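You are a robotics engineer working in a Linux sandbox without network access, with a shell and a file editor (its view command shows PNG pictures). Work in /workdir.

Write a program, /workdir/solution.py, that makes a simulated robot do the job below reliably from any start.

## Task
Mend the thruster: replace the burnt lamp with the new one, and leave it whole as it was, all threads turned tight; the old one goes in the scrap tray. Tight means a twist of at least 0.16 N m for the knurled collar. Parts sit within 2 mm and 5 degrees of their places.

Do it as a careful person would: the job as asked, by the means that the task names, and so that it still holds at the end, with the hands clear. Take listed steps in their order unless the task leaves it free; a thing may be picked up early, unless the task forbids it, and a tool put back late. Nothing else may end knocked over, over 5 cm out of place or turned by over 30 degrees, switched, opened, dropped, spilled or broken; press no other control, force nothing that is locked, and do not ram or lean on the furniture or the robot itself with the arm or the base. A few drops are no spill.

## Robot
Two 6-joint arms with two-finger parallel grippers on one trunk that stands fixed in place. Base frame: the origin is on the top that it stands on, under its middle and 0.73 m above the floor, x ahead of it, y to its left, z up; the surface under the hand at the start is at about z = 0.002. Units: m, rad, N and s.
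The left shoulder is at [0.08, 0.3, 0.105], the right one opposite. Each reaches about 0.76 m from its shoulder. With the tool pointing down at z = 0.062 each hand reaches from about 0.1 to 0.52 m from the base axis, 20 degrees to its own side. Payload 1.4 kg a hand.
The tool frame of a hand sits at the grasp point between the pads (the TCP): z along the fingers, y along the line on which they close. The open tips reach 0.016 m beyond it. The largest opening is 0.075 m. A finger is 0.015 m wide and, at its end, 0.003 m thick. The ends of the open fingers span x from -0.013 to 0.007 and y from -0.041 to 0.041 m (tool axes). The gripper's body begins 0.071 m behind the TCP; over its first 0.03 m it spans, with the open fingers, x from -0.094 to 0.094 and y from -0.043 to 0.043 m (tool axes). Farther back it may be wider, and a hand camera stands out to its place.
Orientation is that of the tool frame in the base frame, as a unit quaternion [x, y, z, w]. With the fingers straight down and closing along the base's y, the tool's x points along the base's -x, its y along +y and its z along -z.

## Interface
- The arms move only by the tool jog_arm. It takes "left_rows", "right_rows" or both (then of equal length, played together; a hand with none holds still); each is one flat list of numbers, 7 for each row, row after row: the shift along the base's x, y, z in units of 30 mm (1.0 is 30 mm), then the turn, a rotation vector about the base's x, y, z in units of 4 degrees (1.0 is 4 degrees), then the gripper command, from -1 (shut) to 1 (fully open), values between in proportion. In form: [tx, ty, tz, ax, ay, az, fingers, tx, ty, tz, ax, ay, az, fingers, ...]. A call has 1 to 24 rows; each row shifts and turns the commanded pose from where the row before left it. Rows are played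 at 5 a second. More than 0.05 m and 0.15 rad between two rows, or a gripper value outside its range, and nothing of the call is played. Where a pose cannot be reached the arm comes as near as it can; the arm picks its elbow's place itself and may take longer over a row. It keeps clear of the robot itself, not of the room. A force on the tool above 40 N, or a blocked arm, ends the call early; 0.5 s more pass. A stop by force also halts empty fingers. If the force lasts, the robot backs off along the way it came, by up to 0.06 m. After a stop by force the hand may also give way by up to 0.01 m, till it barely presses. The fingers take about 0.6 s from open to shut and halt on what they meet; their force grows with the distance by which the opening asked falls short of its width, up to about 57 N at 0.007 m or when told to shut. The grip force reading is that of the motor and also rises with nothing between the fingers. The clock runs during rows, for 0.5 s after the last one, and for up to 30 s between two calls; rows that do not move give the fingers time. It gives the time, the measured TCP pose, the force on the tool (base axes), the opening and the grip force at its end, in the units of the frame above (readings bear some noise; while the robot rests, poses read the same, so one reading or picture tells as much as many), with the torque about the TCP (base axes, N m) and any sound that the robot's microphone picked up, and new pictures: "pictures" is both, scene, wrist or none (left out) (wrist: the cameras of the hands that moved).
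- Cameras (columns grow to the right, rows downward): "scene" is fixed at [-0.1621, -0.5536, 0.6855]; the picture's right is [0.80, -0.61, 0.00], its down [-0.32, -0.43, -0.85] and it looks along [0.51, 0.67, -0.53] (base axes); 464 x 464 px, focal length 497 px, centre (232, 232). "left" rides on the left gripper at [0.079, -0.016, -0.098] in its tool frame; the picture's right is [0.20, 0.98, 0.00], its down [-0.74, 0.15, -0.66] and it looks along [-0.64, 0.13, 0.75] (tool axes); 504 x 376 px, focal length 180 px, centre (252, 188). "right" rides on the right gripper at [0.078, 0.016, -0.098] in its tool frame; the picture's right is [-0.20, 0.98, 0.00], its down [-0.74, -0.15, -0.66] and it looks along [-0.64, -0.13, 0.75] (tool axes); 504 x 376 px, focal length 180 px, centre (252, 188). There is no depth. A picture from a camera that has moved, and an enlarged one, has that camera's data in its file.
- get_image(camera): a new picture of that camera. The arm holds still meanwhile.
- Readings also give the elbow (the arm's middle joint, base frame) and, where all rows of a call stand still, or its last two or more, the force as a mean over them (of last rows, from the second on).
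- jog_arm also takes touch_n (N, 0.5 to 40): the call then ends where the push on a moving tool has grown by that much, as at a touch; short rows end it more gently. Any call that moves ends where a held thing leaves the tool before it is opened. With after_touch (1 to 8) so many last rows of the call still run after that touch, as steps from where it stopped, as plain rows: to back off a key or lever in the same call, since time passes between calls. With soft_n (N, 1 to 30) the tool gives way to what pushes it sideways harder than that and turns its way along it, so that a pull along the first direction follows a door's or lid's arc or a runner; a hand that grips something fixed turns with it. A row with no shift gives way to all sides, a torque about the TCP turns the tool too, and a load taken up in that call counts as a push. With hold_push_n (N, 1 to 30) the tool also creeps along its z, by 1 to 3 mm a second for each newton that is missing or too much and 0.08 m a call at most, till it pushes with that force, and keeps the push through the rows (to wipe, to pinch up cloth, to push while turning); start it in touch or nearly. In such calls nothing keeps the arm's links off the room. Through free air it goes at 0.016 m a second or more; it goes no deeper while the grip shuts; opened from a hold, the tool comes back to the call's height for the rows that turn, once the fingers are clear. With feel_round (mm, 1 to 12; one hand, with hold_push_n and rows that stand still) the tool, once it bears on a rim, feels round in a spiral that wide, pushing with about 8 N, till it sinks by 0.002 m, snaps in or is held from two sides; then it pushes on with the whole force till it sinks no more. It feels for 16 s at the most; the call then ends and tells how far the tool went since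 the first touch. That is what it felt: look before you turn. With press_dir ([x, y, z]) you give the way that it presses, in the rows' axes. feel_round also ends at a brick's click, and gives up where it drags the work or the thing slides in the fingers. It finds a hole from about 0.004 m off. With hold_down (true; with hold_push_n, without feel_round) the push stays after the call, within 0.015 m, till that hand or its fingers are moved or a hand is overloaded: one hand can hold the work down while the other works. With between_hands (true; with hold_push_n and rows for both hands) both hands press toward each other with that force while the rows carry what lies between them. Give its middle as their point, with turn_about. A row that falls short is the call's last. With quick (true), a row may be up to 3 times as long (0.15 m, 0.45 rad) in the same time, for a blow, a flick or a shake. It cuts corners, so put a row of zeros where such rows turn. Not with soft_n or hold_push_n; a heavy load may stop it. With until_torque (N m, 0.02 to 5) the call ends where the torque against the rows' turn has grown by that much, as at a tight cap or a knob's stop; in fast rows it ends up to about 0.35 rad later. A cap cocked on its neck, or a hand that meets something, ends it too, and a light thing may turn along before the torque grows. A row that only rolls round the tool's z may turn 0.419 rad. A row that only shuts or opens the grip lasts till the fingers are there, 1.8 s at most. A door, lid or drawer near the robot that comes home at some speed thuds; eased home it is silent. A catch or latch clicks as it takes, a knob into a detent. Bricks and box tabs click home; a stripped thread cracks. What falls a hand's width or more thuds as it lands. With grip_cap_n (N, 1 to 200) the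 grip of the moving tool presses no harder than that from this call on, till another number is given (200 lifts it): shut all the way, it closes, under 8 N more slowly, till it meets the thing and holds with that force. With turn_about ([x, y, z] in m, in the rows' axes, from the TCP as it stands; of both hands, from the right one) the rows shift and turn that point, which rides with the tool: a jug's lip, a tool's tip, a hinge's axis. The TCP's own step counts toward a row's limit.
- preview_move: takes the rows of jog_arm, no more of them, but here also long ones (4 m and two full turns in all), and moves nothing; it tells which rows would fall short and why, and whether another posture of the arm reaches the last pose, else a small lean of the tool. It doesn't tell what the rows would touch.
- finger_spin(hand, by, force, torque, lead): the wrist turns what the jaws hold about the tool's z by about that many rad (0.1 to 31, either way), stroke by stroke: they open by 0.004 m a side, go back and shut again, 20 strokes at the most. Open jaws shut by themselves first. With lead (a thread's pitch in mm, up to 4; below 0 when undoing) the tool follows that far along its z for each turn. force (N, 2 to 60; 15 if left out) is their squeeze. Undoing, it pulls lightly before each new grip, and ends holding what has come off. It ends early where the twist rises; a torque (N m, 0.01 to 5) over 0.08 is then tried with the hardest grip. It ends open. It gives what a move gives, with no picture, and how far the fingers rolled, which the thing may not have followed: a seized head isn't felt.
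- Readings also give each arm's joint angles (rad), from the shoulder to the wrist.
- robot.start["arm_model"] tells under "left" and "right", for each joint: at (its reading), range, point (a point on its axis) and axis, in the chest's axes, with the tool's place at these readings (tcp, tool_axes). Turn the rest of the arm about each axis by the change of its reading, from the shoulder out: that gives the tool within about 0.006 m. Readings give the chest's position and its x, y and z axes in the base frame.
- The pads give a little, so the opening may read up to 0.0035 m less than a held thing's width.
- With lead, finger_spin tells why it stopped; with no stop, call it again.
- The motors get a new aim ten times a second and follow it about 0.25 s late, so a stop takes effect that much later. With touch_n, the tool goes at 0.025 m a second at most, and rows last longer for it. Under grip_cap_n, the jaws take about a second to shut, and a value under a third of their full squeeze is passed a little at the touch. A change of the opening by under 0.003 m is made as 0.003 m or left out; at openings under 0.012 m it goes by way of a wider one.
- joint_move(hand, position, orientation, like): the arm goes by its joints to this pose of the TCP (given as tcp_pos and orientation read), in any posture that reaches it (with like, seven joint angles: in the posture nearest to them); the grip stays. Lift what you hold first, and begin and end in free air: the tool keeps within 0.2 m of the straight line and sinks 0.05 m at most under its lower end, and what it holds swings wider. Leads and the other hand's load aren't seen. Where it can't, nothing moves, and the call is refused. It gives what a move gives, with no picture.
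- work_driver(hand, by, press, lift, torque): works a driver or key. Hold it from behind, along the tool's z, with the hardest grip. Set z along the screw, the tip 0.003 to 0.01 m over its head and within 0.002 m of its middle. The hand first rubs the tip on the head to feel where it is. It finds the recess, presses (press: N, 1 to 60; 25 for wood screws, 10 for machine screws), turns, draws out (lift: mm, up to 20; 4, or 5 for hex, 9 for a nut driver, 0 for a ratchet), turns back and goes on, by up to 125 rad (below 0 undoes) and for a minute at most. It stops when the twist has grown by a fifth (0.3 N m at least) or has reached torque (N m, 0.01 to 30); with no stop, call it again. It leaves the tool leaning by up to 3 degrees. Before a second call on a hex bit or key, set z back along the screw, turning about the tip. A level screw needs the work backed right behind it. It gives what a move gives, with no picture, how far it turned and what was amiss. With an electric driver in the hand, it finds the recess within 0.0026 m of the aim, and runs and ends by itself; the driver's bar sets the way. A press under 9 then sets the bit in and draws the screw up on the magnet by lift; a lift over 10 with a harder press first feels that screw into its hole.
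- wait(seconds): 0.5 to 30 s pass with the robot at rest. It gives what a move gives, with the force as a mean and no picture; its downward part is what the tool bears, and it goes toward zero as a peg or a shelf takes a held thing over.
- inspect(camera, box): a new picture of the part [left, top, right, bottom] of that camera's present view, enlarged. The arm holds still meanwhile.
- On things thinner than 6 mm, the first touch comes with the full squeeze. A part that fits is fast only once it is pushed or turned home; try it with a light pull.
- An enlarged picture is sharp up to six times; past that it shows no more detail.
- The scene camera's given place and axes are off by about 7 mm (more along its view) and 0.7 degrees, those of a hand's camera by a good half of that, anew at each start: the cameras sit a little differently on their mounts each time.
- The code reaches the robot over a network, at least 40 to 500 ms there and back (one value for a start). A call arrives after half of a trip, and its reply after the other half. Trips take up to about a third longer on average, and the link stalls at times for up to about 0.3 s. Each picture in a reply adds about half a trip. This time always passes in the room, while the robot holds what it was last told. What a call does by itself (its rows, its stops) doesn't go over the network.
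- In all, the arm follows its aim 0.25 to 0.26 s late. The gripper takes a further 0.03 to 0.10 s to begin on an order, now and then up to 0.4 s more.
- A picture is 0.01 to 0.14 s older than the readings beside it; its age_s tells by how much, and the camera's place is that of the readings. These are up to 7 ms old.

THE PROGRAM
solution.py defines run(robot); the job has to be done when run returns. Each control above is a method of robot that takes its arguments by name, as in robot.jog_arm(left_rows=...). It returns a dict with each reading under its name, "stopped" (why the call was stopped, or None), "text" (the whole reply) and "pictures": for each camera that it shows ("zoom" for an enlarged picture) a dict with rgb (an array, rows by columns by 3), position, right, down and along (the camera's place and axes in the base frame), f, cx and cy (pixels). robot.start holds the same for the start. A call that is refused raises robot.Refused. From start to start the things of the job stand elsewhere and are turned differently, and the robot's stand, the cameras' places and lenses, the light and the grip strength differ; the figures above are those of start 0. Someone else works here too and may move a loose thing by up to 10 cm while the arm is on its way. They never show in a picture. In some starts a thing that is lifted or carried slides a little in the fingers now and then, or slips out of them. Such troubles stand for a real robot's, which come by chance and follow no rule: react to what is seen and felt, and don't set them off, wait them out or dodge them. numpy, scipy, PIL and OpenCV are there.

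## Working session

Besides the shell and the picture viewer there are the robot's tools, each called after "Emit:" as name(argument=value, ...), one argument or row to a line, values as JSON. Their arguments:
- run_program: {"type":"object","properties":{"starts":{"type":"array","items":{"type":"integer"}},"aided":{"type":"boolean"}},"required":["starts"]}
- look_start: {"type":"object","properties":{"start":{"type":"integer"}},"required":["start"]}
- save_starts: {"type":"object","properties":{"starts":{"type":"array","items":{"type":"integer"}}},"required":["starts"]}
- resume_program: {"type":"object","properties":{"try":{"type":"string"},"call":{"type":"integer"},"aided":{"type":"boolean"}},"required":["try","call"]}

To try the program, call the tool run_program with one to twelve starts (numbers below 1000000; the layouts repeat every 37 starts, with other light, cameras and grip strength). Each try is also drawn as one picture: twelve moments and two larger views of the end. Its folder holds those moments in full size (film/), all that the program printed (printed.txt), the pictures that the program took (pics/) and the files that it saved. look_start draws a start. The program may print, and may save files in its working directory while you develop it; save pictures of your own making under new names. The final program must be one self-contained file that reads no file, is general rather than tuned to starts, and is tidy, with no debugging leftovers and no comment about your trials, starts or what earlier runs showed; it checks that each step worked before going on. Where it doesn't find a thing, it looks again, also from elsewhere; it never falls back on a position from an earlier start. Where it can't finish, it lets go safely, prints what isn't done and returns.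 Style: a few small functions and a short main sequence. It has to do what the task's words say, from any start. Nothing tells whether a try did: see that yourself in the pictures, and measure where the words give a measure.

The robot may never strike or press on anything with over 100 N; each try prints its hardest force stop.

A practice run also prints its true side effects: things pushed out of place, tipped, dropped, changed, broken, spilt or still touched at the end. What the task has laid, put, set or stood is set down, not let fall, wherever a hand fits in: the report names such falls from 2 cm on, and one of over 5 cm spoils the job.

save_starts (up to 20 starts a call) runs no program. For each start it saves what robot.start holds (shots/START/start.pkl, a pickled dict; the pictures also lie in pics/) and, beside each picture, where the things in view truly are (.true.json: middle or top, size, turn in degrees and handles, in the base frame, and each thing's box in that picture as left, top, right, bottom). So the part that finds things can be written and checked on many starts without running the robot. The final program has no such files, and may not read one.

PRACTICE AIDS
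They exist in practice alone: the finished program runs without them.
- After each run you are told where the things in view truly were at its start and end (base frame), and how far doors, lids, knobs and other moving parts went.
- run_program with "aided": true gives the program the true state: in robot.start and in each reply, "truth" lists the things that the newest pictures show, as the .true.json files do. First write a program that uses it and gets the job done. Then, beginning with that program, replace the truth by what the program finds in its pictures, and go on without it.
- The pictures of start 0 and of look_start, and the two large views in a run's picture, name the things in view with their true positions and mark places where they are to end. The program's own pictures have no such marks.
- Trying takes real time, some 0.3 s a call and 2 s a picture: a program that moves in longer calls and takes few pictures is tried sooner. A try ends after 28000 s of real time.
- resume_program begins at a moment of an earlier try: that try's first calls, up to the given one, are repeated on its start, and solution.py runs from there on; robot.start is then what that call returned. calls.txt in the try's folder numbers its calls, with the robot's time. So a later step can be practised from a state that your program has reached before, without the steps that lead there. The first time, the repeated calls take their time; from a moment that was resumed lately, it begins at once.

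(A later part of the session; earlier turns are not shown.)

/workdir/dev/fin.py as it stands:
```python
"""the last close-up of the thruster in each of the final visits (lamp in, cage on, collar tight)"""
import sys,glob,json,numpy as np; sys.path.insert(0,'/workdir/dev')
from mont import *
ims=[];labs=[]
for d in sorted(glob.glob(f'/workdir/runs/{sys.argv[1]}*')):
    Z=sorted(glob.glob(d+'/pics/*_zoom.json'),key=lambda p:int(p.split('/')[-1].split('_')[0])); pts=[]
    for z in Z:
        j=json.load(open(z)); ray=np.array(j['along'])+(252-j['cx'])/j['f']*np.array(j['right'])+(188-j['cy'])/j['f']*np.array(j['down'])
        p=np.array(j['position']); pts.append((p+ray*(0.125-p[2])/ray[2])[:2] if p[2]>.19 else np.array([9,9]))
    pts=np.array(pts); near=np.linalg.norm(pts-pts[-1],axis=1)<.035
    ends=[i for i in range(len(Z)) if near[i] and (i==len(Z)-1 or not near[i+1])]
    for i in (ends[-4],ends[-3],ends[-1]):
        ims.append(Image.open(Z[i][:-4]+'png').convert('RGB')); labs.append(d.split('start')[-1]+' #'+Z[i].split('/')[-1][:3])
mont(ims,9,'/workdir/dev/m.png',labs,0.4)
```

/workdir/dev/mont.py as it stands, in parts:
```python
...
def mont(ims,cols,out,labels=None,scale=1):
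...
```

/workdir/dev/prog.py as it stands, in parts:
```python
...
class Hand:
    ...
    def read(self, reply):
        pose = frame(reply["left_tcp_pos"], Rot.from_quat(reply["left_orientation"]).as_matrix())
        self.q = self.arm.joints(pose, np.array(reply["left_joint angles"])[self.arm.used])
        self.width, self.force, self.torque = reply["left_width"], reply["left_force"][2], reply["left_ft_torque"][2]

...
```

Emit:
run_program(
  starts=[282,284,285,286,287,289,290,291,292],
  aided=false,
)

```text
start 282: the program ran to its end; ended at 839 s after 727 calls; force stops 0; side effects: none; picture: runs/061_start282/film.png
truly, at the start (base frame, m): thruster body middle [0.354, 0.139, 0.058], turned -42.0 degrees; lamp middle [0.416, 0.033, 0.012], turned -113.0 degrees; thruster dome middle [0.354, 0.139, 0.132], turned -42.0 degrees; knurled collar middle [0.354, 0.139, 0.114], turned -42.0 degrees; scrap top [0.3, 0.283, 0.006], turned -90.0 degrees; landing leg middle [0.441, -0.263, 0.044], turned 180.0 degrees; landing leg middle [0.441, -0.219, 0.044], turned -180.0 degrees; white fuel tank middle [0.34, -0.262, 0.024], turned -90.0 degrees; scrap tray middle [0.3, 0.283, 0.013], turned -90.0 degrees; landing leg middle [0.441, -0.175, 0.044], turned -180.0 degrees; orange fuel tank middle [0.34, -0.202, 0.024], turned -90.0 degrees; moon base middle [0.37, -0.412, 0.037], turned -90.0 degrees; orange fuel tank middle [0.27, -0.262, 0.024], turned -90.0 degrees; landing leg middle [0.441, -0.131, 0.044], turned -180.0 degrees; leaflet middle [0.642, 0.217, 0.133], turned -88.0 degrees; leaflet middle [0.644, -0.442, 0.133], turned -90.0 degrees
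truly, at the end (base frame, m): thruster body middle [0.353, 0.141, 0.058], turned -46.0 degrees; thruster dome middle [0.353, 0.142, 0.132], turned -44.0 degrees; knurled collar middle [0.353, 0.141, 0.114], turned 14.0 degrees; burnt lamp middle [0.3, 0.286, 0.016], turned -16.0 degrees; scrap top [0.3, 0.283, 0.006], turned -90.0 degrees; landing leg middle [0.441, -0.263, 0.044], turned 180.0 degrees; landing leg middle [0.441, -0.219, 0.044], turned -180.0 degrees; white fuel tank middle [0.34, -0.262, 0.024], turned -90.0 degrees; landing leg middle [0.441, -0.175, 0.044], turned -180.0 degrees; orange fuel tank middle [0.34, -0.202, 0.024], turned -90.0 degrees; moon base middle [0.37, -0.412, 0.037], turned -90.0 degrees; orange fuel tank middle [0.27, -0.262, 0.024], turned -90.0 degrees; landing leg middle [0.441, -0.131, 0.044], turned -180.0 degrees; scrap tray middle [0.3, 0.283, 0.013], turned -90.0 degrees; leaflet middle [0.644, -0.442, 0.133], turned -90.0 degrees; leaflet middle [0.642, 0.217, 0.133], turned -88.0 degrees
Once more for the new lamp: it needs a better grip.

start 284: the program ran to its end; ended at 1023 s after 714 calls; force stops 0; side effects: none; picture: runs/061_start284/film.png
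truly, at the start (base frame, m): thruster body middle [0.413, 0.129, 0.058], turned -46.0 degrees; lamp middle [0.338, -0.042, 0.012], turned 147.0 degrees; thruster dome middle [0.413, 0.129, 0.132], turned -46.0 degrees; knurled collar middle [0.413, 0.129, 0.114], turned -46.0 degrees; scrap top [0.3, 0.283, 0.006], turned -90.0 degrees; landing leg middle [0.441, -0.263, 0.044], turned 180.0 degrees; landing leg middle [0.441, -0.219, 0.044], turned -180.0 degrees; white fuel tank middle [0.34, -0.262, 0.024], turned -90.0 degrees; scrap tray middle [0.3, 0.283, 0.013], turned -90.0 degrees; landing leg middle [0.441, -0.175, 0.044], turned -180.0 degrees; orange fuel tank middle [0.34, -0.202, 0.024], turned -90.0 degrees; moon base middle [0.37, -0.412, 0.037], turned -90.0 degrees; landing leg middle [0.441, -0.131, 0.044], turned -180.0 degrees; white fuel tank middle [0.28, -0.137, 0.024], turned -90.0 degrees; leaflet middle [0.643, 0.189, 0.133], turned -91.0 degrees; leaflet middle [0.644, -0.442, 0.133], turned -90.0 degrees
truly, at the end (base frame, m): thruster body middle [0.412, 0.13, 0.058], turned -52.0 degrees; thruster dome middle [0.412, 0.13, 0.132], turned -99.0 degrees; knurled collar middle [0.412, 0.13, 0.114], turned -16.0 degrees; burnt lamp middle [0.301, 0.284, 0.016], turned -26.0 degrees; scrap top [0.3, 0.283, 0.006], turned -90.0 degrees; landing leg middle [0.441, -0.263, 0.044], turned 180.0 degrees; landing leg middle [0.441, -0.219, 0.044], turned -180.0 degrees; white fuel tank middle [0.34, -0.262, 0.024], turned -90.0 degrees; landing leg middle [0.441, -0.175, 0.044], turned -180.0 degrees; orange fuel tank middle [0.34, -0.202, 0.024], turned -90.0 degrees; moon base middle [0.37, -0.412, 0.037], turned -90.0 degrees;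 landing leg middle [0.441, -0.131, 0.044], turned -180.0 degrees; white fuel tank middle [0.28, -0.137, 0.024], turned -90.0 degrees; leaflet middle [0.643, 0.189, 0.133], turned -91.0 degrees; scrap tray middle [0.3, 0.283, 0.013], turned -90.0 degrees; leaflet middle [0.644, -0.442, 0.133], turned -90.0 degrees

start 285: the program ran to its end; ended at 785 s after 671 calls; force stops 0; side effects: none; picture: runs/061_start285/film.png
truly, at the start (base frame, m): thruster body middle [0.385, 0.1, 0.058], turned -20.0 degrees; lamp middle [0.254, 0.066, 0.012], turned 139.0 degrees; thruster dome middle [0.385, 0.1, 0.132], turned -20.0 degrees; knurled collar middle [0.385, 0.1, 0.114], turned -20.0 degrees; scrap top [0.3, 0.283, 0.006], turned -90.0 degrees; landing leg middle [0.441, -0.263, 0.044], turned 180.0 degrees; landing leg middle [0.441, -0.219, 0.044], turned -180.0 degrees; white fuel tank middle [0.34, -0.262, 0.024], turned -90.0 degrees; scrap tray middle [0.3, 0.283, 0.013], turned -90.0 degrees; landing leg middle [0.441, -0.175, 0.044], turned -180.0 degrees; orange fuel tank middle [0.34, -0.202, 0.024], turned -90.0 degrees; moon base middle [0.37, -0.412, 0.037], turned -90.0 degrees; orange fuel tank middle [0.27, -0.262, 0.024], turned -90.0 degrees; landing leg middle [0.441, -0.131, 0.044], turned -180.0 degrees; white fuel tank middle [0.28, -0.137, 0.024], turned -90.0 degrees; leaflet middle [0.639, 0.177, 0.133], turned -89.0 degrees
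truly, at the end (base frame, m): thruster body middle [0.385, 0.101, 0.058], turned -23.0 degrees; thruster dome middle [0.385, 0.101, 0.132], turned -26.0 degrees; knurled collar middle [0.385, 0.101, 0.114], turned 34.0 degrees; burnt lamp middle [0.303, 0.284, 0.016], turned 12.0 degrees; scrap top [0.3, 0.283, 0.006], turned -90.0 degrees; landing leg middle [0.441, -0.263, 0.044], turned 180.0 degrees; landing leg middle [0.441, -0.219, 0.044], turned -180.0 degrees; white fuel tank middle [0.34, -0.262, 0.024], turned -90.0 degrees; landing leg middle [0.441, -0.175, 0.044], turned -180.0 degrees; orange fuel tank middle [0.34, -0.202, 0.024], turned -90.0 degrees; moon base middle [0.37, -0.412, 0.037], turned -90.0 degrees; orange fuel tank middle [0.27, -0.262, 0.024], turned -90.0 degrees; landing leg middle [0.441, -0.131, 0.044], turned -180.0 degrees; white fuel tank middle [0.28, -0.137, 0.024], turned -90.0 degrees; leaflet middle [0.644, -0.442, 0.133], turned -90.0 degrees; scrap tray middle [0.3, 0.283, 0.013], turned -90.0 degrees

start 286: the program ran to its end; ended at 958 s after 703 calls; force stops 0; side effects: none; picture: runs/061_start286/film.png
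truly, at the start (base frame, m): thruster body middle [0.37, 0.119, 0.058], turned -89.0 degrees; lamp middle [0.479, 0.06, 0.012], turned 161.0 degrees; thruster dome middle [0.37, 0.119, 0.132], turned -89.0 degrees; knurled collar middle [0.37, 0.119, 0.114], turned -89.0 degrees; scrap top [0.3, 0.283, 0.006], turned -90.0 degrees; landing leg middle [0.441, -0.263, 0.044], turned 180.0 degrees; landing leg middle [0.441, -0.219, 0.044], turned -180.0 degrees; white fuel tank middle [0.34, -0.262, 0.024], turned -90.0 degrees; scrap tray middle [0.3, 0.283, 0.013], turned -90.0 degrees; landing leg middle [0.441, -0.175, 0.044], turned -180.0 degrees; orange fuel tank middle [0.34, -0.202, 0.024], turned -90.0 degrees; moon base middle [0.37, -0.412, 0.037], turned -90.0 degrees; orange fuel tank middle [0.27, -0.262, 0.024], turned -90.0 degrees; landing leg middle [0.441, -0.131, 0.044], turned -180.0 degrees; white fuel tank middle [0.28, -0.137, 0.024], turned -90.0 degrees; leaflet middle [0.646, 0.211, 0.133], turned -90.0 degrees
truly, at the end (base frame, m): thruster body middle [0.37, 0.12, 0.058], turned -88.0 degrees; thruster dome middle [0.37, 0.12, 0.132], turned -91.0 degrees; knurled collar middle [0.37, 0.12, 0.114], turned -43.0 degrees; burnt lamp middle [0.301, 0.284, 0.016], turned -62.0 degrees; scrap top [0.3, 0.283, 0.006], turned -90.0 degrees; landing leg middle [0.441, -0.263, 0.044], turned 180.0 degrees; landing leg middle [0.441, -0.219, 0.044], turned -180.0 degrees; white fuel tank middle [0.34, -0.262, 0.024], turned -90.0 degrees; landing leg middle [0.441, -0.175, 0.044], turned -180.0 degrees; orange fuel tank middle [0.34, -0.202, 0.024], turned -90.0 degrees; moon base middle [0.37, -0.412, 0.037], turned -90.0 degrees;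 orange fuel tank middle [0.27, -0.262, 0.024], turned -90.0 degrees; landing leg middle [0.441, -0.131, 0.044], turned -180.0 degrees; white fuel tank middle [0.28, -0.137, 0.024], turned -90.0 degrees; scrap tray middle [0.3, 0.283, 0.013], turned -90.0 degrees; leaflet middle [0.644, -0.442, 0.133], turned -90.0 degrees

start 287: the program ran to its end; ended at 1497 s after 1048 calls; force stops 0; side effects: none; picture: runs/061_start287/film.png
truly, at the start (base frame, m): thruster body middle [0.358, 0.058, 0.058], turned -44.0 degrees; lamp middle [0.246, 0.048, 0.012], turned 119.0 degrees; thruster dome middle [0.358, 0.058, 0.132], turned -44.0 degrees; knurled collar middle [0.358, 0.058, 0.114], turned -44.0 degrees; scrap top [0.3, 0.283, 0.006], turned -90.0 degrees; landing leg middle [0.441, -0.263, 0.044], turned 180.0 degrees; landing leg middle [0.441, -0.219, 0.044], turned -180.0 degrees; white fuel tank middle [0.34, -0.262, 0.024], turned -90.0 degrees; scrap tray middle [0.3, 0.283, 0.013], turned -90.0 degrees; orange fuel tank middle [0.34, -0.202, 0.024], turned -90.0 degrees; landing leg middle [0.441, -0.175, 0.044], turned -180.0 degrees; moon base middle [0.37, -0.412, 0.037], turned -90.0 degrees; landing leg middle [0.441, -0.131, 0.044], turned -180.0 degrees; leaflet middle [0.644, 0.177, 0.133], turned -90.0 degrees; leaflet middle [0.644, -0.442, 0.133], turned -90.0 degrees
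truly, at the end (base frame, m): thruster body middle [0.358, 0.058, 0.058], turned -44.0 degrees; thruster dome middle [0.358, 0.058, 0.132], turned -26.0 degrees; knurled collar middle [0.358, 0.058, 0.114], turned 14.0 degrees; burnt lamp middle [0.274, 0.259, 0.016], turned -17.0 degrees; scrap top [0.27, 0.259, 0.006], turned -71.0 degrees; landing leg middle [0.441, -0.263, 0.044], turned 180.0 degrees; landing leg middle [0.441, -0.219, 0.044], turned -180.0 degrees; white fuel tank middle [0.34, -0.262, 0.024], turned -90.0 degrees; orange fuel tank middle [0.34, -0.202, 0.024], turned -90.0 degrees; landing leg middle [0.441, -0.175, 0.044], turned -180.0 degrees; moon base middle [0.37, -0.412, 0.037], turned -90.0 degrees; landing leg middle [0.441, -0.131, 0.044], turned -180.0 degrees; leaflet middle [0.644, -0.442, 0.133], turned -90.0 degrees; scrap tray middle [0.27, 0.259, 0.013], turned -71.0 degrees; leaflet middle [0.644, 0.177, 0.133], turned -90.0 degrees
Once more for the cage: it has moved.
Once more for the cage: it slipped out of the fingers.
Once more for the cage: the fingers haven't shut on it.
Once more for the cage: it lay awkwardly.
Once more for the cage: the fingers haven't shut on it.
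Once more for the cage: it slipped out of the fingers.
Once more for the cage: it lay awkwardly.
Once more for the cage: it lies otherwise than it seemed.
Once more for the cage: it lies otherwise than it seemed.
Once more for the cage: it lies otherwise than it seemed.
Once more for the cage: it lies otherwise than it seemed.
Once more for the cage: it lies otherwise than it seemed.
Once more for the cage: it lies otherwise than it seemed.
Once more for the cage: it lies otherwise than it seemed.
Once more for the cage: it lies otherwise than it seemed.
Once more for the cage: it lay awkwardly.

start 289: the program ran to its end; ended at 1103 s after 791 calls; force stops 0; side effects: none; picture: runs/061_start289/film.png
truly, at the start (base frame, m): thruster body middle [0.339, 0.162, 0.058], turned -45.0 degrees; lamp middle [0.149, 0.247, 0.012], turned -7.0 degrees; thruster dome middle [0.339, 0.162, 0.132], turned -45.0 degrees; knurled collar middle [0.339, 0.162, 0.114], turned -45.0 degrees; scrap top [0.199, 0.12, 0.006], turned -3.0 degrees; landing leg middle [0.341, -0.213, 0.044], turned 180.0 degrees; landing leg middle [0.341, -0.169, 0.044], turned -180.0 degrees; leaflet middle [0.549, 0.23, 0.133], turned -90.0 degrees; leaflet middle [0.544, -0.392, 0.133], turned -90.0 degrees; moon base middle [0.27, -0.362, 0.037], turned -90.0 degrees; landing leg middle [0.341, -0.125, 0.044], turned -180.0 degrees; landing leg middle [0.341, -0.081, 0.044], turned -180.0 degrees; orange fuel tank middle [0.24, -0.152, 0.024], turned -90.0 degrees; scrap tray middle [0.199, 0.12, 0.013], turned -3.0 degrees; white fuel tank middle [0.18, -0.087, 0.024], turned -90.0 degrees
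truly, at the end (base frame, m): thruster body middle [0.339, 0.167, 0.058], turned -51.0 degrees; thruster dome middle [0.339, 0.167, 0.132], turned -96.0 degrees; knurled collar middle [0.339, 0.167, 0.114], turned 3.0 degrees; burnt lamp middle [0.201, 0.119, 0.016], turned -66.0 degrees; scrap top [0.199, 0.12, 0.006], turned -3.0 degrees; landing leg middle [0.341, -0.213, 0.044], turned 180.0 degrees; landing leg middle [0.341, -0.169, 0.044], turned -180.0 degrees; leaflet middle [0.544, -0.392, 0.133], turned -90.0 degrees; moon base middle [0.27, -0.362, 0.037], turned -90.0 degrees; landing leg middle [0.341, -0.125, 0.044], turned -180.0 degrees; landing leg middle [0.341, -0.081, 0.044], turned -180.0 degrees; orange fuel tank middle [0.24, -0.152, 0.024], turned -90.0 degrees; leaflet middle [0.549, 0.23, 0.133], turned -90.0 degrees; scrap tray middle [0.199, 0.12, 0.013], turned -3.0 degrees; white fuel tank middle [0.18, -0.087, 0.024], turned -90.0 degrees
Once more for the new lamp: it lay awkwardly.

start 290: the program ran to its end; ended at 827 s after 716 calls; force stops 0; side effects: none; picture: runs/061_start290/film.png
truly, at the start (base frame, m): thruster body middle [0.359, 0.117, 0.058], turned -35.0 degrees; lamp middle [0.387, 0.223, 0.012], turned 164.0 degrees; thruster dome middle [0.359, 0.117, 0.132], turned -35.0 degrees; knurled collar middle [0.359, 0.117, 0.114], turned -35.0 degrees; scrap top [0.3, 0.283, 0.006], turned -90.0 degrees; landing leg middle [0.441, -0.263, 0.044], turned 180.0 degrees; landing leg middle [0.441, -0.219, 0.044], turned -180.0 degrees; white fuel tank middle [0.34, -0.262, 0.024], turned -90.0 degrees; scrap tray middle [0.3, 0.283, 0.013], turned -90.0 degrees; landing leg middle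 [0.441, -0.175, 0.044], turned -180.0 degrees; orange fuel tank middle [0.34, -0.202, 0.024], turned -90.0 degrees; moon base middle [0.37, -0.412, 0.037], turned -90.0 degrees; orange fuel tank middle [0.27, -0.262, 0.024], turned -90.0 degrees; landing leg middle [0.441, -0.131, 0.044], turned -180.0 degrees; white fuel tank middle [0.28, -0.137, 0.024], turned -90.0 degrees; leaflet middle [0.643, 0.213, 0.133], turned -92.0 degrees
truly, at the end (base frame, m): thruster body middle [0.359, 0.118, 0.058], turned -38.0 degrees; thruster dome middle [0.359, 0.118, 0.132], turned -43.0 degrees; knurled collar middle [0.359, 0.118, 0.114], turned 18.0 degrees; burnt lamp middle [0.303, 0.284, 0.016], turned -8.0 degrees; scrap top [0.3, 0.283, 0.006], turned -90.0 degrees; landing leg middle [0.441, -0.263, 0.044], turned 180.0 degrees; landing leg middle [0.441, -0.219, 0.044], turned -180.0 degrees; white fuel tank middle [0.34, -0.262, 0.024], turned -90.0 degrees; landing leg middle [0.441, -0.175, 0.044], turned -180.0 degrees; orange fuel tank middle [0.34, -0.202, 0.024], turned -90.0 degrees; moon base middle [0.37, -0.412, 0.037], turned -90.0 degrees; orange fuel tank middle [0.27, -0.262, 0.024], turned -90.0 degrees; landing leg middle [0.441, -0.131, 0.044], turned -180.0 degrees; white fuel tank middle [0.28, -0.137, 0.024], turned -90.0 degrees; scrap tray middle [0.3, 0.283, 0.013], turned -90.0 degrees; leaflet middle [0.644, -0.442, 0.133], turned -90.0 degrees

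start 291: the program ran to its end; ended at 821 s after 722 calls; force stops 0; side effects: none; picture: runs/061_start291/film.png
truly, at the start (base frame, m): thruster body middle [0.277, 0.109, 0.058], turned -47.0 degrees; lamp middle [0.442, 0.235, 0.012], turned 176.0 degrees; thruster dome middle [0.277, 0.109, 0.132], turned -47.0 degrees; knurled collar middle [0.277, 0.109, 0.114], turned -47.0 degrees; scrap top [0.25, 0.283, 0.006], turned -90.0 degrees; landing leg middle [0.391, -0.263, 0.044], turned 180.0 degrees; landing leg middle [0.391, -0.219, 0.044], turned -180.0 degrees; landing leg middle [0.391, -0.175, 0.044], turned -180.0 degrees; white fuel tank middle [0.29, -0.262, 0.024], turned -90.0 degrees; moon base middle [0.32, -0.412, 0.037], turned -90.0 degrees; landing leg middle [0.391, -0.131, 0.044], turned -180.0 degrees; scrap tray middle [0.25, 0.283, 0.013], turned -90.0 degrees; orange fuel tank middle [0.22, -0.262, 0.024], turned -90.0 degrees; leaflet middle [0.594, 0.177, 0.133], turned -92.0 degrees; leaflet middle [0.594, -0.442, 0.133], turned -90.0 degrees; white fuel tank middle [0.23, -0.137, 0.024], turned -90.0 degrees
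truly, at the end (base frame, m): thruster body middle [0.277, 0.11, 0.058], turned -49.0 degrees; thruster dome middle [0.277, 0.11, 0.132], turned -51.0 degrees; knurled collar middle [0.277, 0.11, 0.114], turned 6.0 degrees; burnt lamp middle [0.253, 0.286, 0.016], turned 30.0 degrees; scrap top [0.25, 0.283, 0.006], turned -90.0 degrees; landing leg middle [0.391, -0.263, 0.044], turned 180.0 degrees; landing leg middle [0.391, -0.219, 0.044], turned -180.0 degrees; landing leg middle [0.391, -0.175, 0.044], turned -180.0 degrees; white fuel tank middle [0.29, -0.262, 0.024], turned -90.0 degrees; moon base middle [0.32, -0.412, 0.037], turned -90.0 degrees; landing leg middle [0.391, -0.131, 0.044], turned -180.0 degrees; orange fuel tank middle [0.22, -0.262, 0.024], turned -90.0 degrees; leaflet middle [0.594, -0.442, 0.133], turned -90.0 degrees; white fuel tank middle [0.23, -0.137, 0.024], turned -90.0 degrees; scrap tray middle [0.25, 0.283, 0.013], turned -90.0 degrees; leaflet middle [0.594, 0.177, 0.133], turned -92.0 degrees
Once more for the new lamp: it has moved.

start 292: the program ran to its end; ended at 904 s after 725 calls; force stops 0; side effects: none; picture: runs/061_start292/film.png
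truly, at the start (base frame, m): thruster body middle [0.281, 0.149, 0.058], turned -70.0 degrees; lamp middle [0.142, 0.103, 0.012], turned -100.0 degrees; thruster dome middle [0.281, 0.149, 0.132], turned -70.0 degrees; knurled collar middle [0.281, 0.149, 0.114], turned -70.0 degrees; scrap top [0.2, 0.383, 0.006], turned -90.0 degrees; leaflet middle [0.544, 0.283, 0.133], turned -90.0 degrees; leaflet middle [0.544, -0.342, 0.133], turned -90.0 degrees; landing leg middle [0.341, -0.163, 0.044], turned 180.0 degrees; moon base middle [0.27, -0.312, 0.037], turned -90.0 degrees; landing leg middle [0.341, -0.119, 0.044], turned -180.0 degrees; white fuel tank middle [0.24, -0.162, 0.024], turned -90.0 degrees; landing leg middle [0.341, -0.075, 0.044], turned -180.0 degrees; scrap tray middle [0.2, 0.383, 0.013], turned -90.0 degrees; orange fuel tank middle [0.24, -0.102, 0.024], turned -90.0 degrees; landing leg middle [0.341, -0.031, 0.044], turned -180.0 degrees; orange fuel tank middle [0.17, -0.162, 0.024], turned -90.0 degrees
truly, at the end (base frame, m): thruster body middle [0.28, 0.15, 0.058], turned -72.0 degrees; thruster dome middle [0.28, 0.15, 0.132], turned -114.0 degrees; knurled collar middle [0.28, 0.15, 0.114], turned -38.0 degrees; burnt lamp middle [0.204, 0.383, 0.016], turned -49.0 degrees; scrap top [0.2, 0.383, 0.006], turned -90.0 degrees; leaflet middle [0.544, -0.342, 0.133], turned -90.0 degrees; landing leg middle [0.341, -0.163, 0.044], turned 180.0 degrees; moon base middle [0.27, -0.312, 0.037], turned -90.0 degrees; landing leg middle [0.341, -0.119, 0.044], turned -180.0 degrees; white fuel tank middle [0.24, -0.162, 0.024], turned -90.0 degrees; landing leg middle [0.341, -0.075, 0.044], turned -180.0 degrees; landing leg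 middle [0.341, -0.031, 0.044], turned -180.0 degrees; orange fuel tank middle [0.24, -0.102, 0.024], turned -90.0 degrees; orange fuel tank middle [0.17, -0.162, 0.024], turned -90.0 degrees; white fuel tank middle [0.18, -0.037, 0.024], turned -90.0 degrees; engine bell middle [0.17, -0.467, 0.017], turned -90.0 degrees
Once more for the new lamp: it has moved.
```

View /workdir/runs/061_start287/film.png

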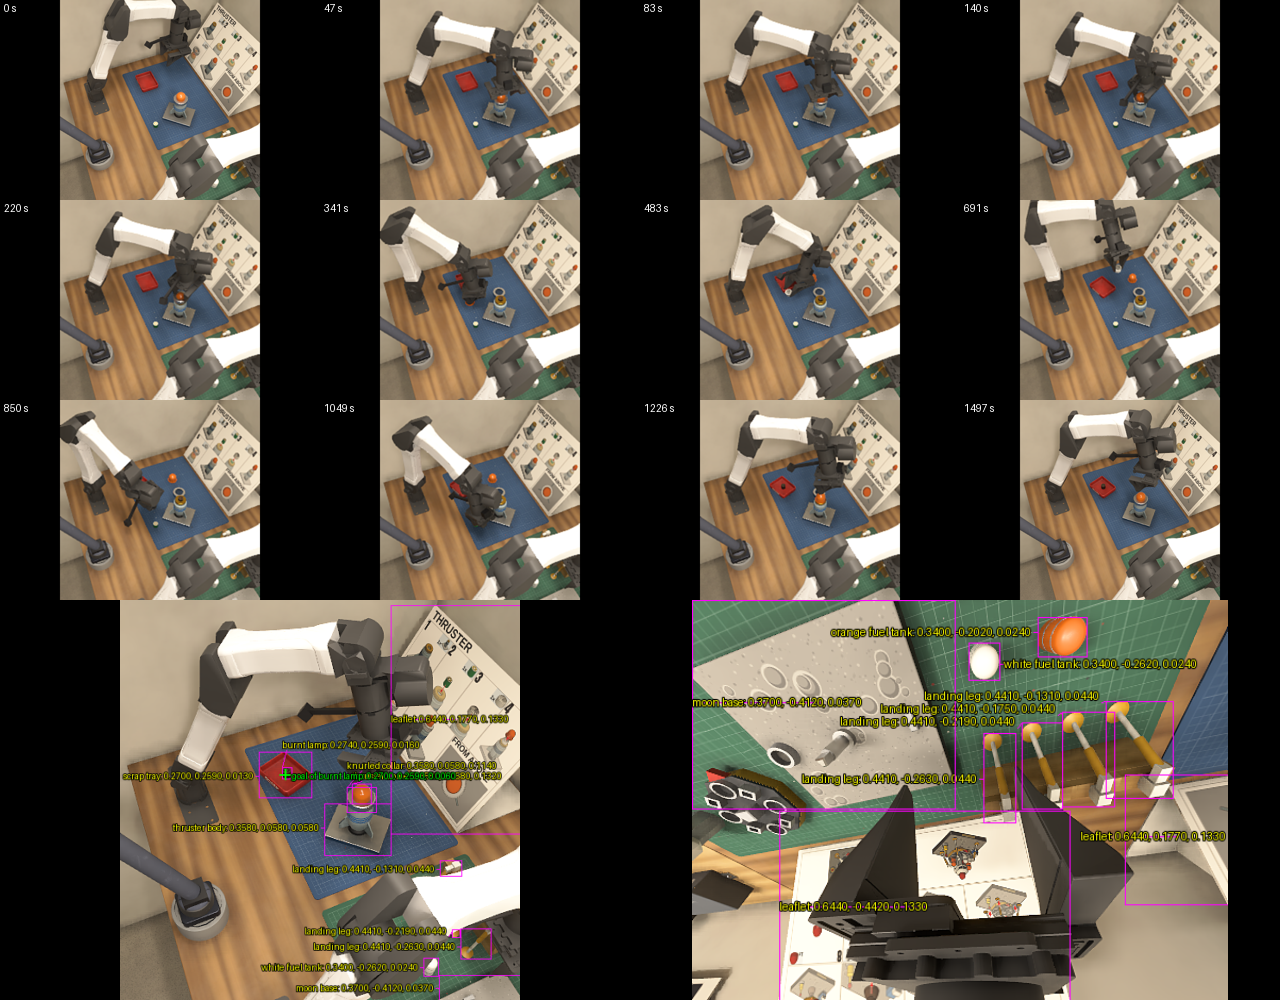

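```bash
cd /workdir && python3 dev/fin.py 061; ls runs/061_start287; wc -l runs/061_start287/calls.txt; sed -n 1,5p runs/061_start287/calls.txt; ls runs/061_start287/pics | wc -l; cat dev/mont.py; cat dev/sh.sh; cat dev/stub.py
```

```text
calls.txt
film
film.png
pics
printed.txt
solution.py
1048 runs/061_start287/calls.txt
1 1.6 s jog_arm
2 3.7 s jog_arm
3 4.8 s jog_arm
4 5.0 s get_image
5 5.9 s inspect
542
import pickle, numpy as np, sys
from PIL import Image, ImageDraw
def mont(ims,cols,out,labels=None,scale=1):
    ims=[Image.fromarray(i) if isinstance(i,np.ndarray) else i for i in ims]
    if scale!=1: ims=[i.resize((int(i.width*scale),int(i.height*scale)),Image.LANCZOS) for i in ims]
    w=max(i.width for i in ims);h=max(i.height for i in ims)
    rows=(len(ims)+cols-1)//cols
    M=Image.new('RGB',(w*cols,h*rows))
    for k,i in enumerate(ims):
        M.paste(i,((k%cols)*w,(k//cols)*h))
        if labels: ImageDraw.Draw(M).text(((k%cols)*w+3,(k//cols)*h+3),str(labels[k]),fill=(255,255,0))
    M.save(out)
if __name__=='__main__':
    for a,name in((range(0,12),'a'),(range(12,24),'b'),(range(24,36),'c')):
        mont([pickle.load(open(f'shots/{i}/start.pkl','rb'))['pictures']['scene']['rgb'] for i in a],4,f'dev/scene_{name}.png',list(a))
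#!/bin/bash
# sh.sh run from to
awk -v a=$2 -v b=$3 '{n=$1; gsub(/[^0-9]/,"",n); if(n+0>=a && n+0<=b) print}' /workdir/runs/$1/trace.txt | sed 's/ burnt lamp\[.*//' | sed -E 's/(steer [0-9]+ left \S+) .*((\(\S+\) ){3}\(\S+\))$/\1 \2/' | cut -c1-${4:-180}
import sys; sys.path.insert(0,'/workdir/dev')
import wrap
def run(robot): wrap.run(robot)
```

View /workdir/dev/m.png

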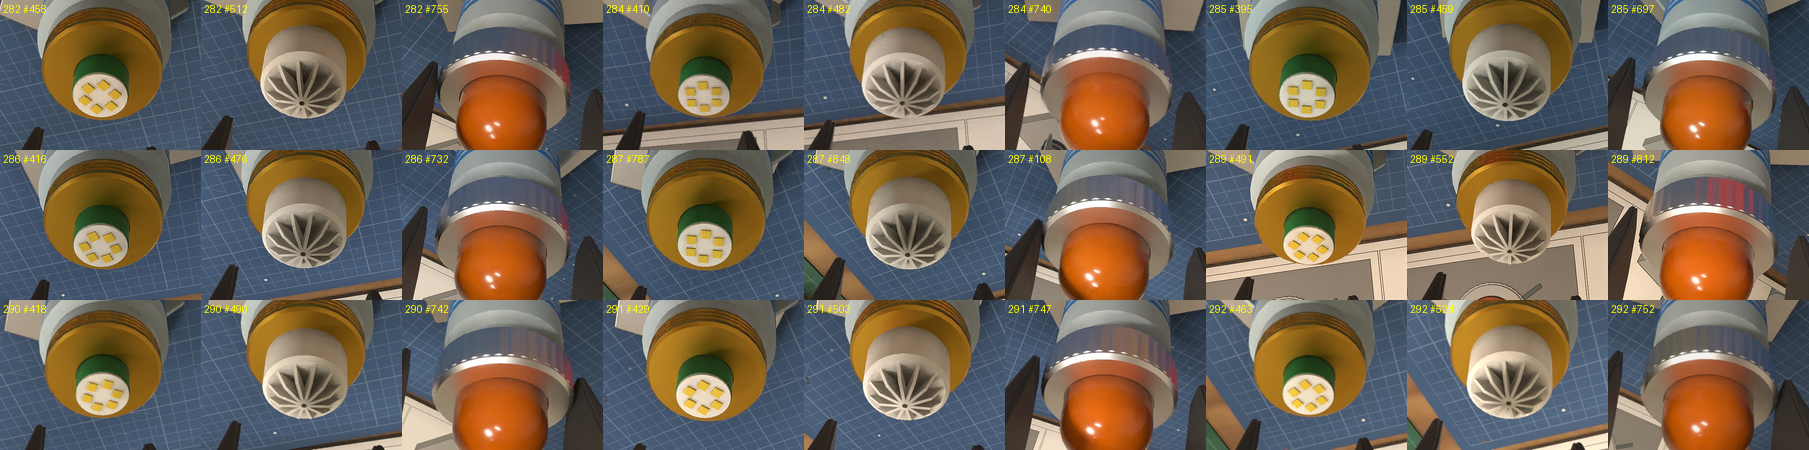

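```bash
cd /workdir && python3 - <<'E'
import glob,sys,json
sys.path.insert(0,'dev')
from mont import *
d='runs/061_start287'
P=sorted(glob.glob(d+'/pics/*.png'),key=lambda p:int(p.split('/')[-1].split('_')[0]))
print(len(P))
print([p.split('/')[-1][:-4] for p in P][60:200])
print(open(P[80][:-3]+'json').read()[:600])
E
awk 'NR%40==0' runs/061_start287/calls.txt | tr '\n' ';'
```

```text
271
['250_left', '251_zoom', '255_left', '256_zoom', '262_left', '263_zoom', '265_left', '266_zoom', '268_left', '269_zoom', '284_zoom', '286_left', '291_left', '293_left', '294_zoom', '306_left', '307_zoom', '312_left', '313_zoom', '318_left', '319_zoom', '321_left', '322_zoom', '324_left', '325_zoom', '339_zoom', '344_left', '345_zoom', '351_left', '352_zoom', '354_left', '355_zoom', '357_left', '358_zoom', '367_left', '368_zoom', '373_left', '374_zoom', '376_left', '377_zoom', '380_left', '381_zoom', '394_zoom', '399_left', '403_left', '404_zoom', '412_left', '413_zoom', '418_left', '419_zoom', '424_left', '425_zoom', '427_left', '428_zoom', '430_left', '431_zoom', '439_left', '440_zoom', '445_left', '446_zoom', '448_left', '449_zoom', '452_left', '453_zoom', '462_left', '463_zoom', '469_left', '470_zoom', '472_left', '473_zoom', '475_left', '476_zoom', '489_zoom', '494_left', '499_left', '500_zoom', '511_left', '512_zoom', '520_left', '521_zoom', '527_left', '528_zoom', '534_left', '535_zoom', '542_left', '543_zoom', '549_left', '550_zoom', '556_left', '557_zoom', '564_left', '565_zoom', '571_left', '572_zoom', '579_left', '580_zoom', '582_left', '583_zoom', '585_left', '586_zoom', '599_zoom', '604_left', '610_left', '611_zoom', '620_left', '621_zoom', '628_left', '629_zoom', '631_left', '632_zoom', '634_left', '635_zoom', '650_zoom', '655_left', '657_left', '658_zoom', '670_left',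 '671_zoom', '676_left', '677_zoom', '679_left', '680_zoom', '682_left', '683_zoom', '698_zoom', '703_left', '707_left', '709_left', '710_zoom', '721_left', '722_zoom', '728_left', '729_zoom', '731_left', '732_zoom', '734_left', '735_zoom', '750_zoom', '754_left', '755_zoom']
{"position": [0.1775, 0.2091, 0.1388], "right": [0.3022, 0.9498, -0.0809], "down": [0.5351, -0.0989, 0.8389], "along": [0.7888, -0.2968, -0.5381], "f": 847.6, "cx": 277.9, "cy": 502.9, "age_s": 0.048}
40 49.4 s get_image;80 130.4 s jog_arm;120 202.4 s get_image;160 248.7 s jog_arm;200 297.2 s jog_arm;240 345.3 s jog_arm;280 394.6 s jog_arm;320 455.2 s jog_arm;360 531.7 s jog_arm;400 615.8 s jog_arm;440 674.3 s inspect;480 762.1 s jog_arm;520 822.0 s preview_move;560 901.4 s jog_arm;600 952.3 s jog_arm;640 993.6 s jog_arm;680 1042.1 s jog_arm;720 1084.8 s jog_arm;760 1128.3 s inspect;800 1171.3 s jog_arm;840 1215.3 s jog_arm;880 1263.0 s jog_arm;920 1303.2 s jog_arm;960 1380.7 s jog_arm;1000 1445.2 s jog_arm;1040 1485.5 s jog_arm;
```

```bash
cd /workdir && python3 - <<'E'
import glob,sys,json
sys.path.insert(0,'dev')
from mont import *
d='runs/061_start287'
P=sorted(glob.glob(d+'/pics/*.png'),key=lambda p:int(p.split('/')[-1].split('_')[0]))
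n=lambda p:int(p.split('/')[-1].split('_')[0])
S=[p for p in P if 200<=n(p)<=404]
print(len(S))
mont([Image.open(p).convert('RGB') for p in S],8,'dev/m.png',[p.split('/')[-1][:-4] for p in S],0.48)
S=[p for p in P if 412<=n(p)<=611]
print(len(S))
mont([Image.open(p).convert('RGB') for p in S],8,'dev/m2.png',[p.split('/')[-1][:-4] for p in S],0.48)
E
```

```text
58
58
```

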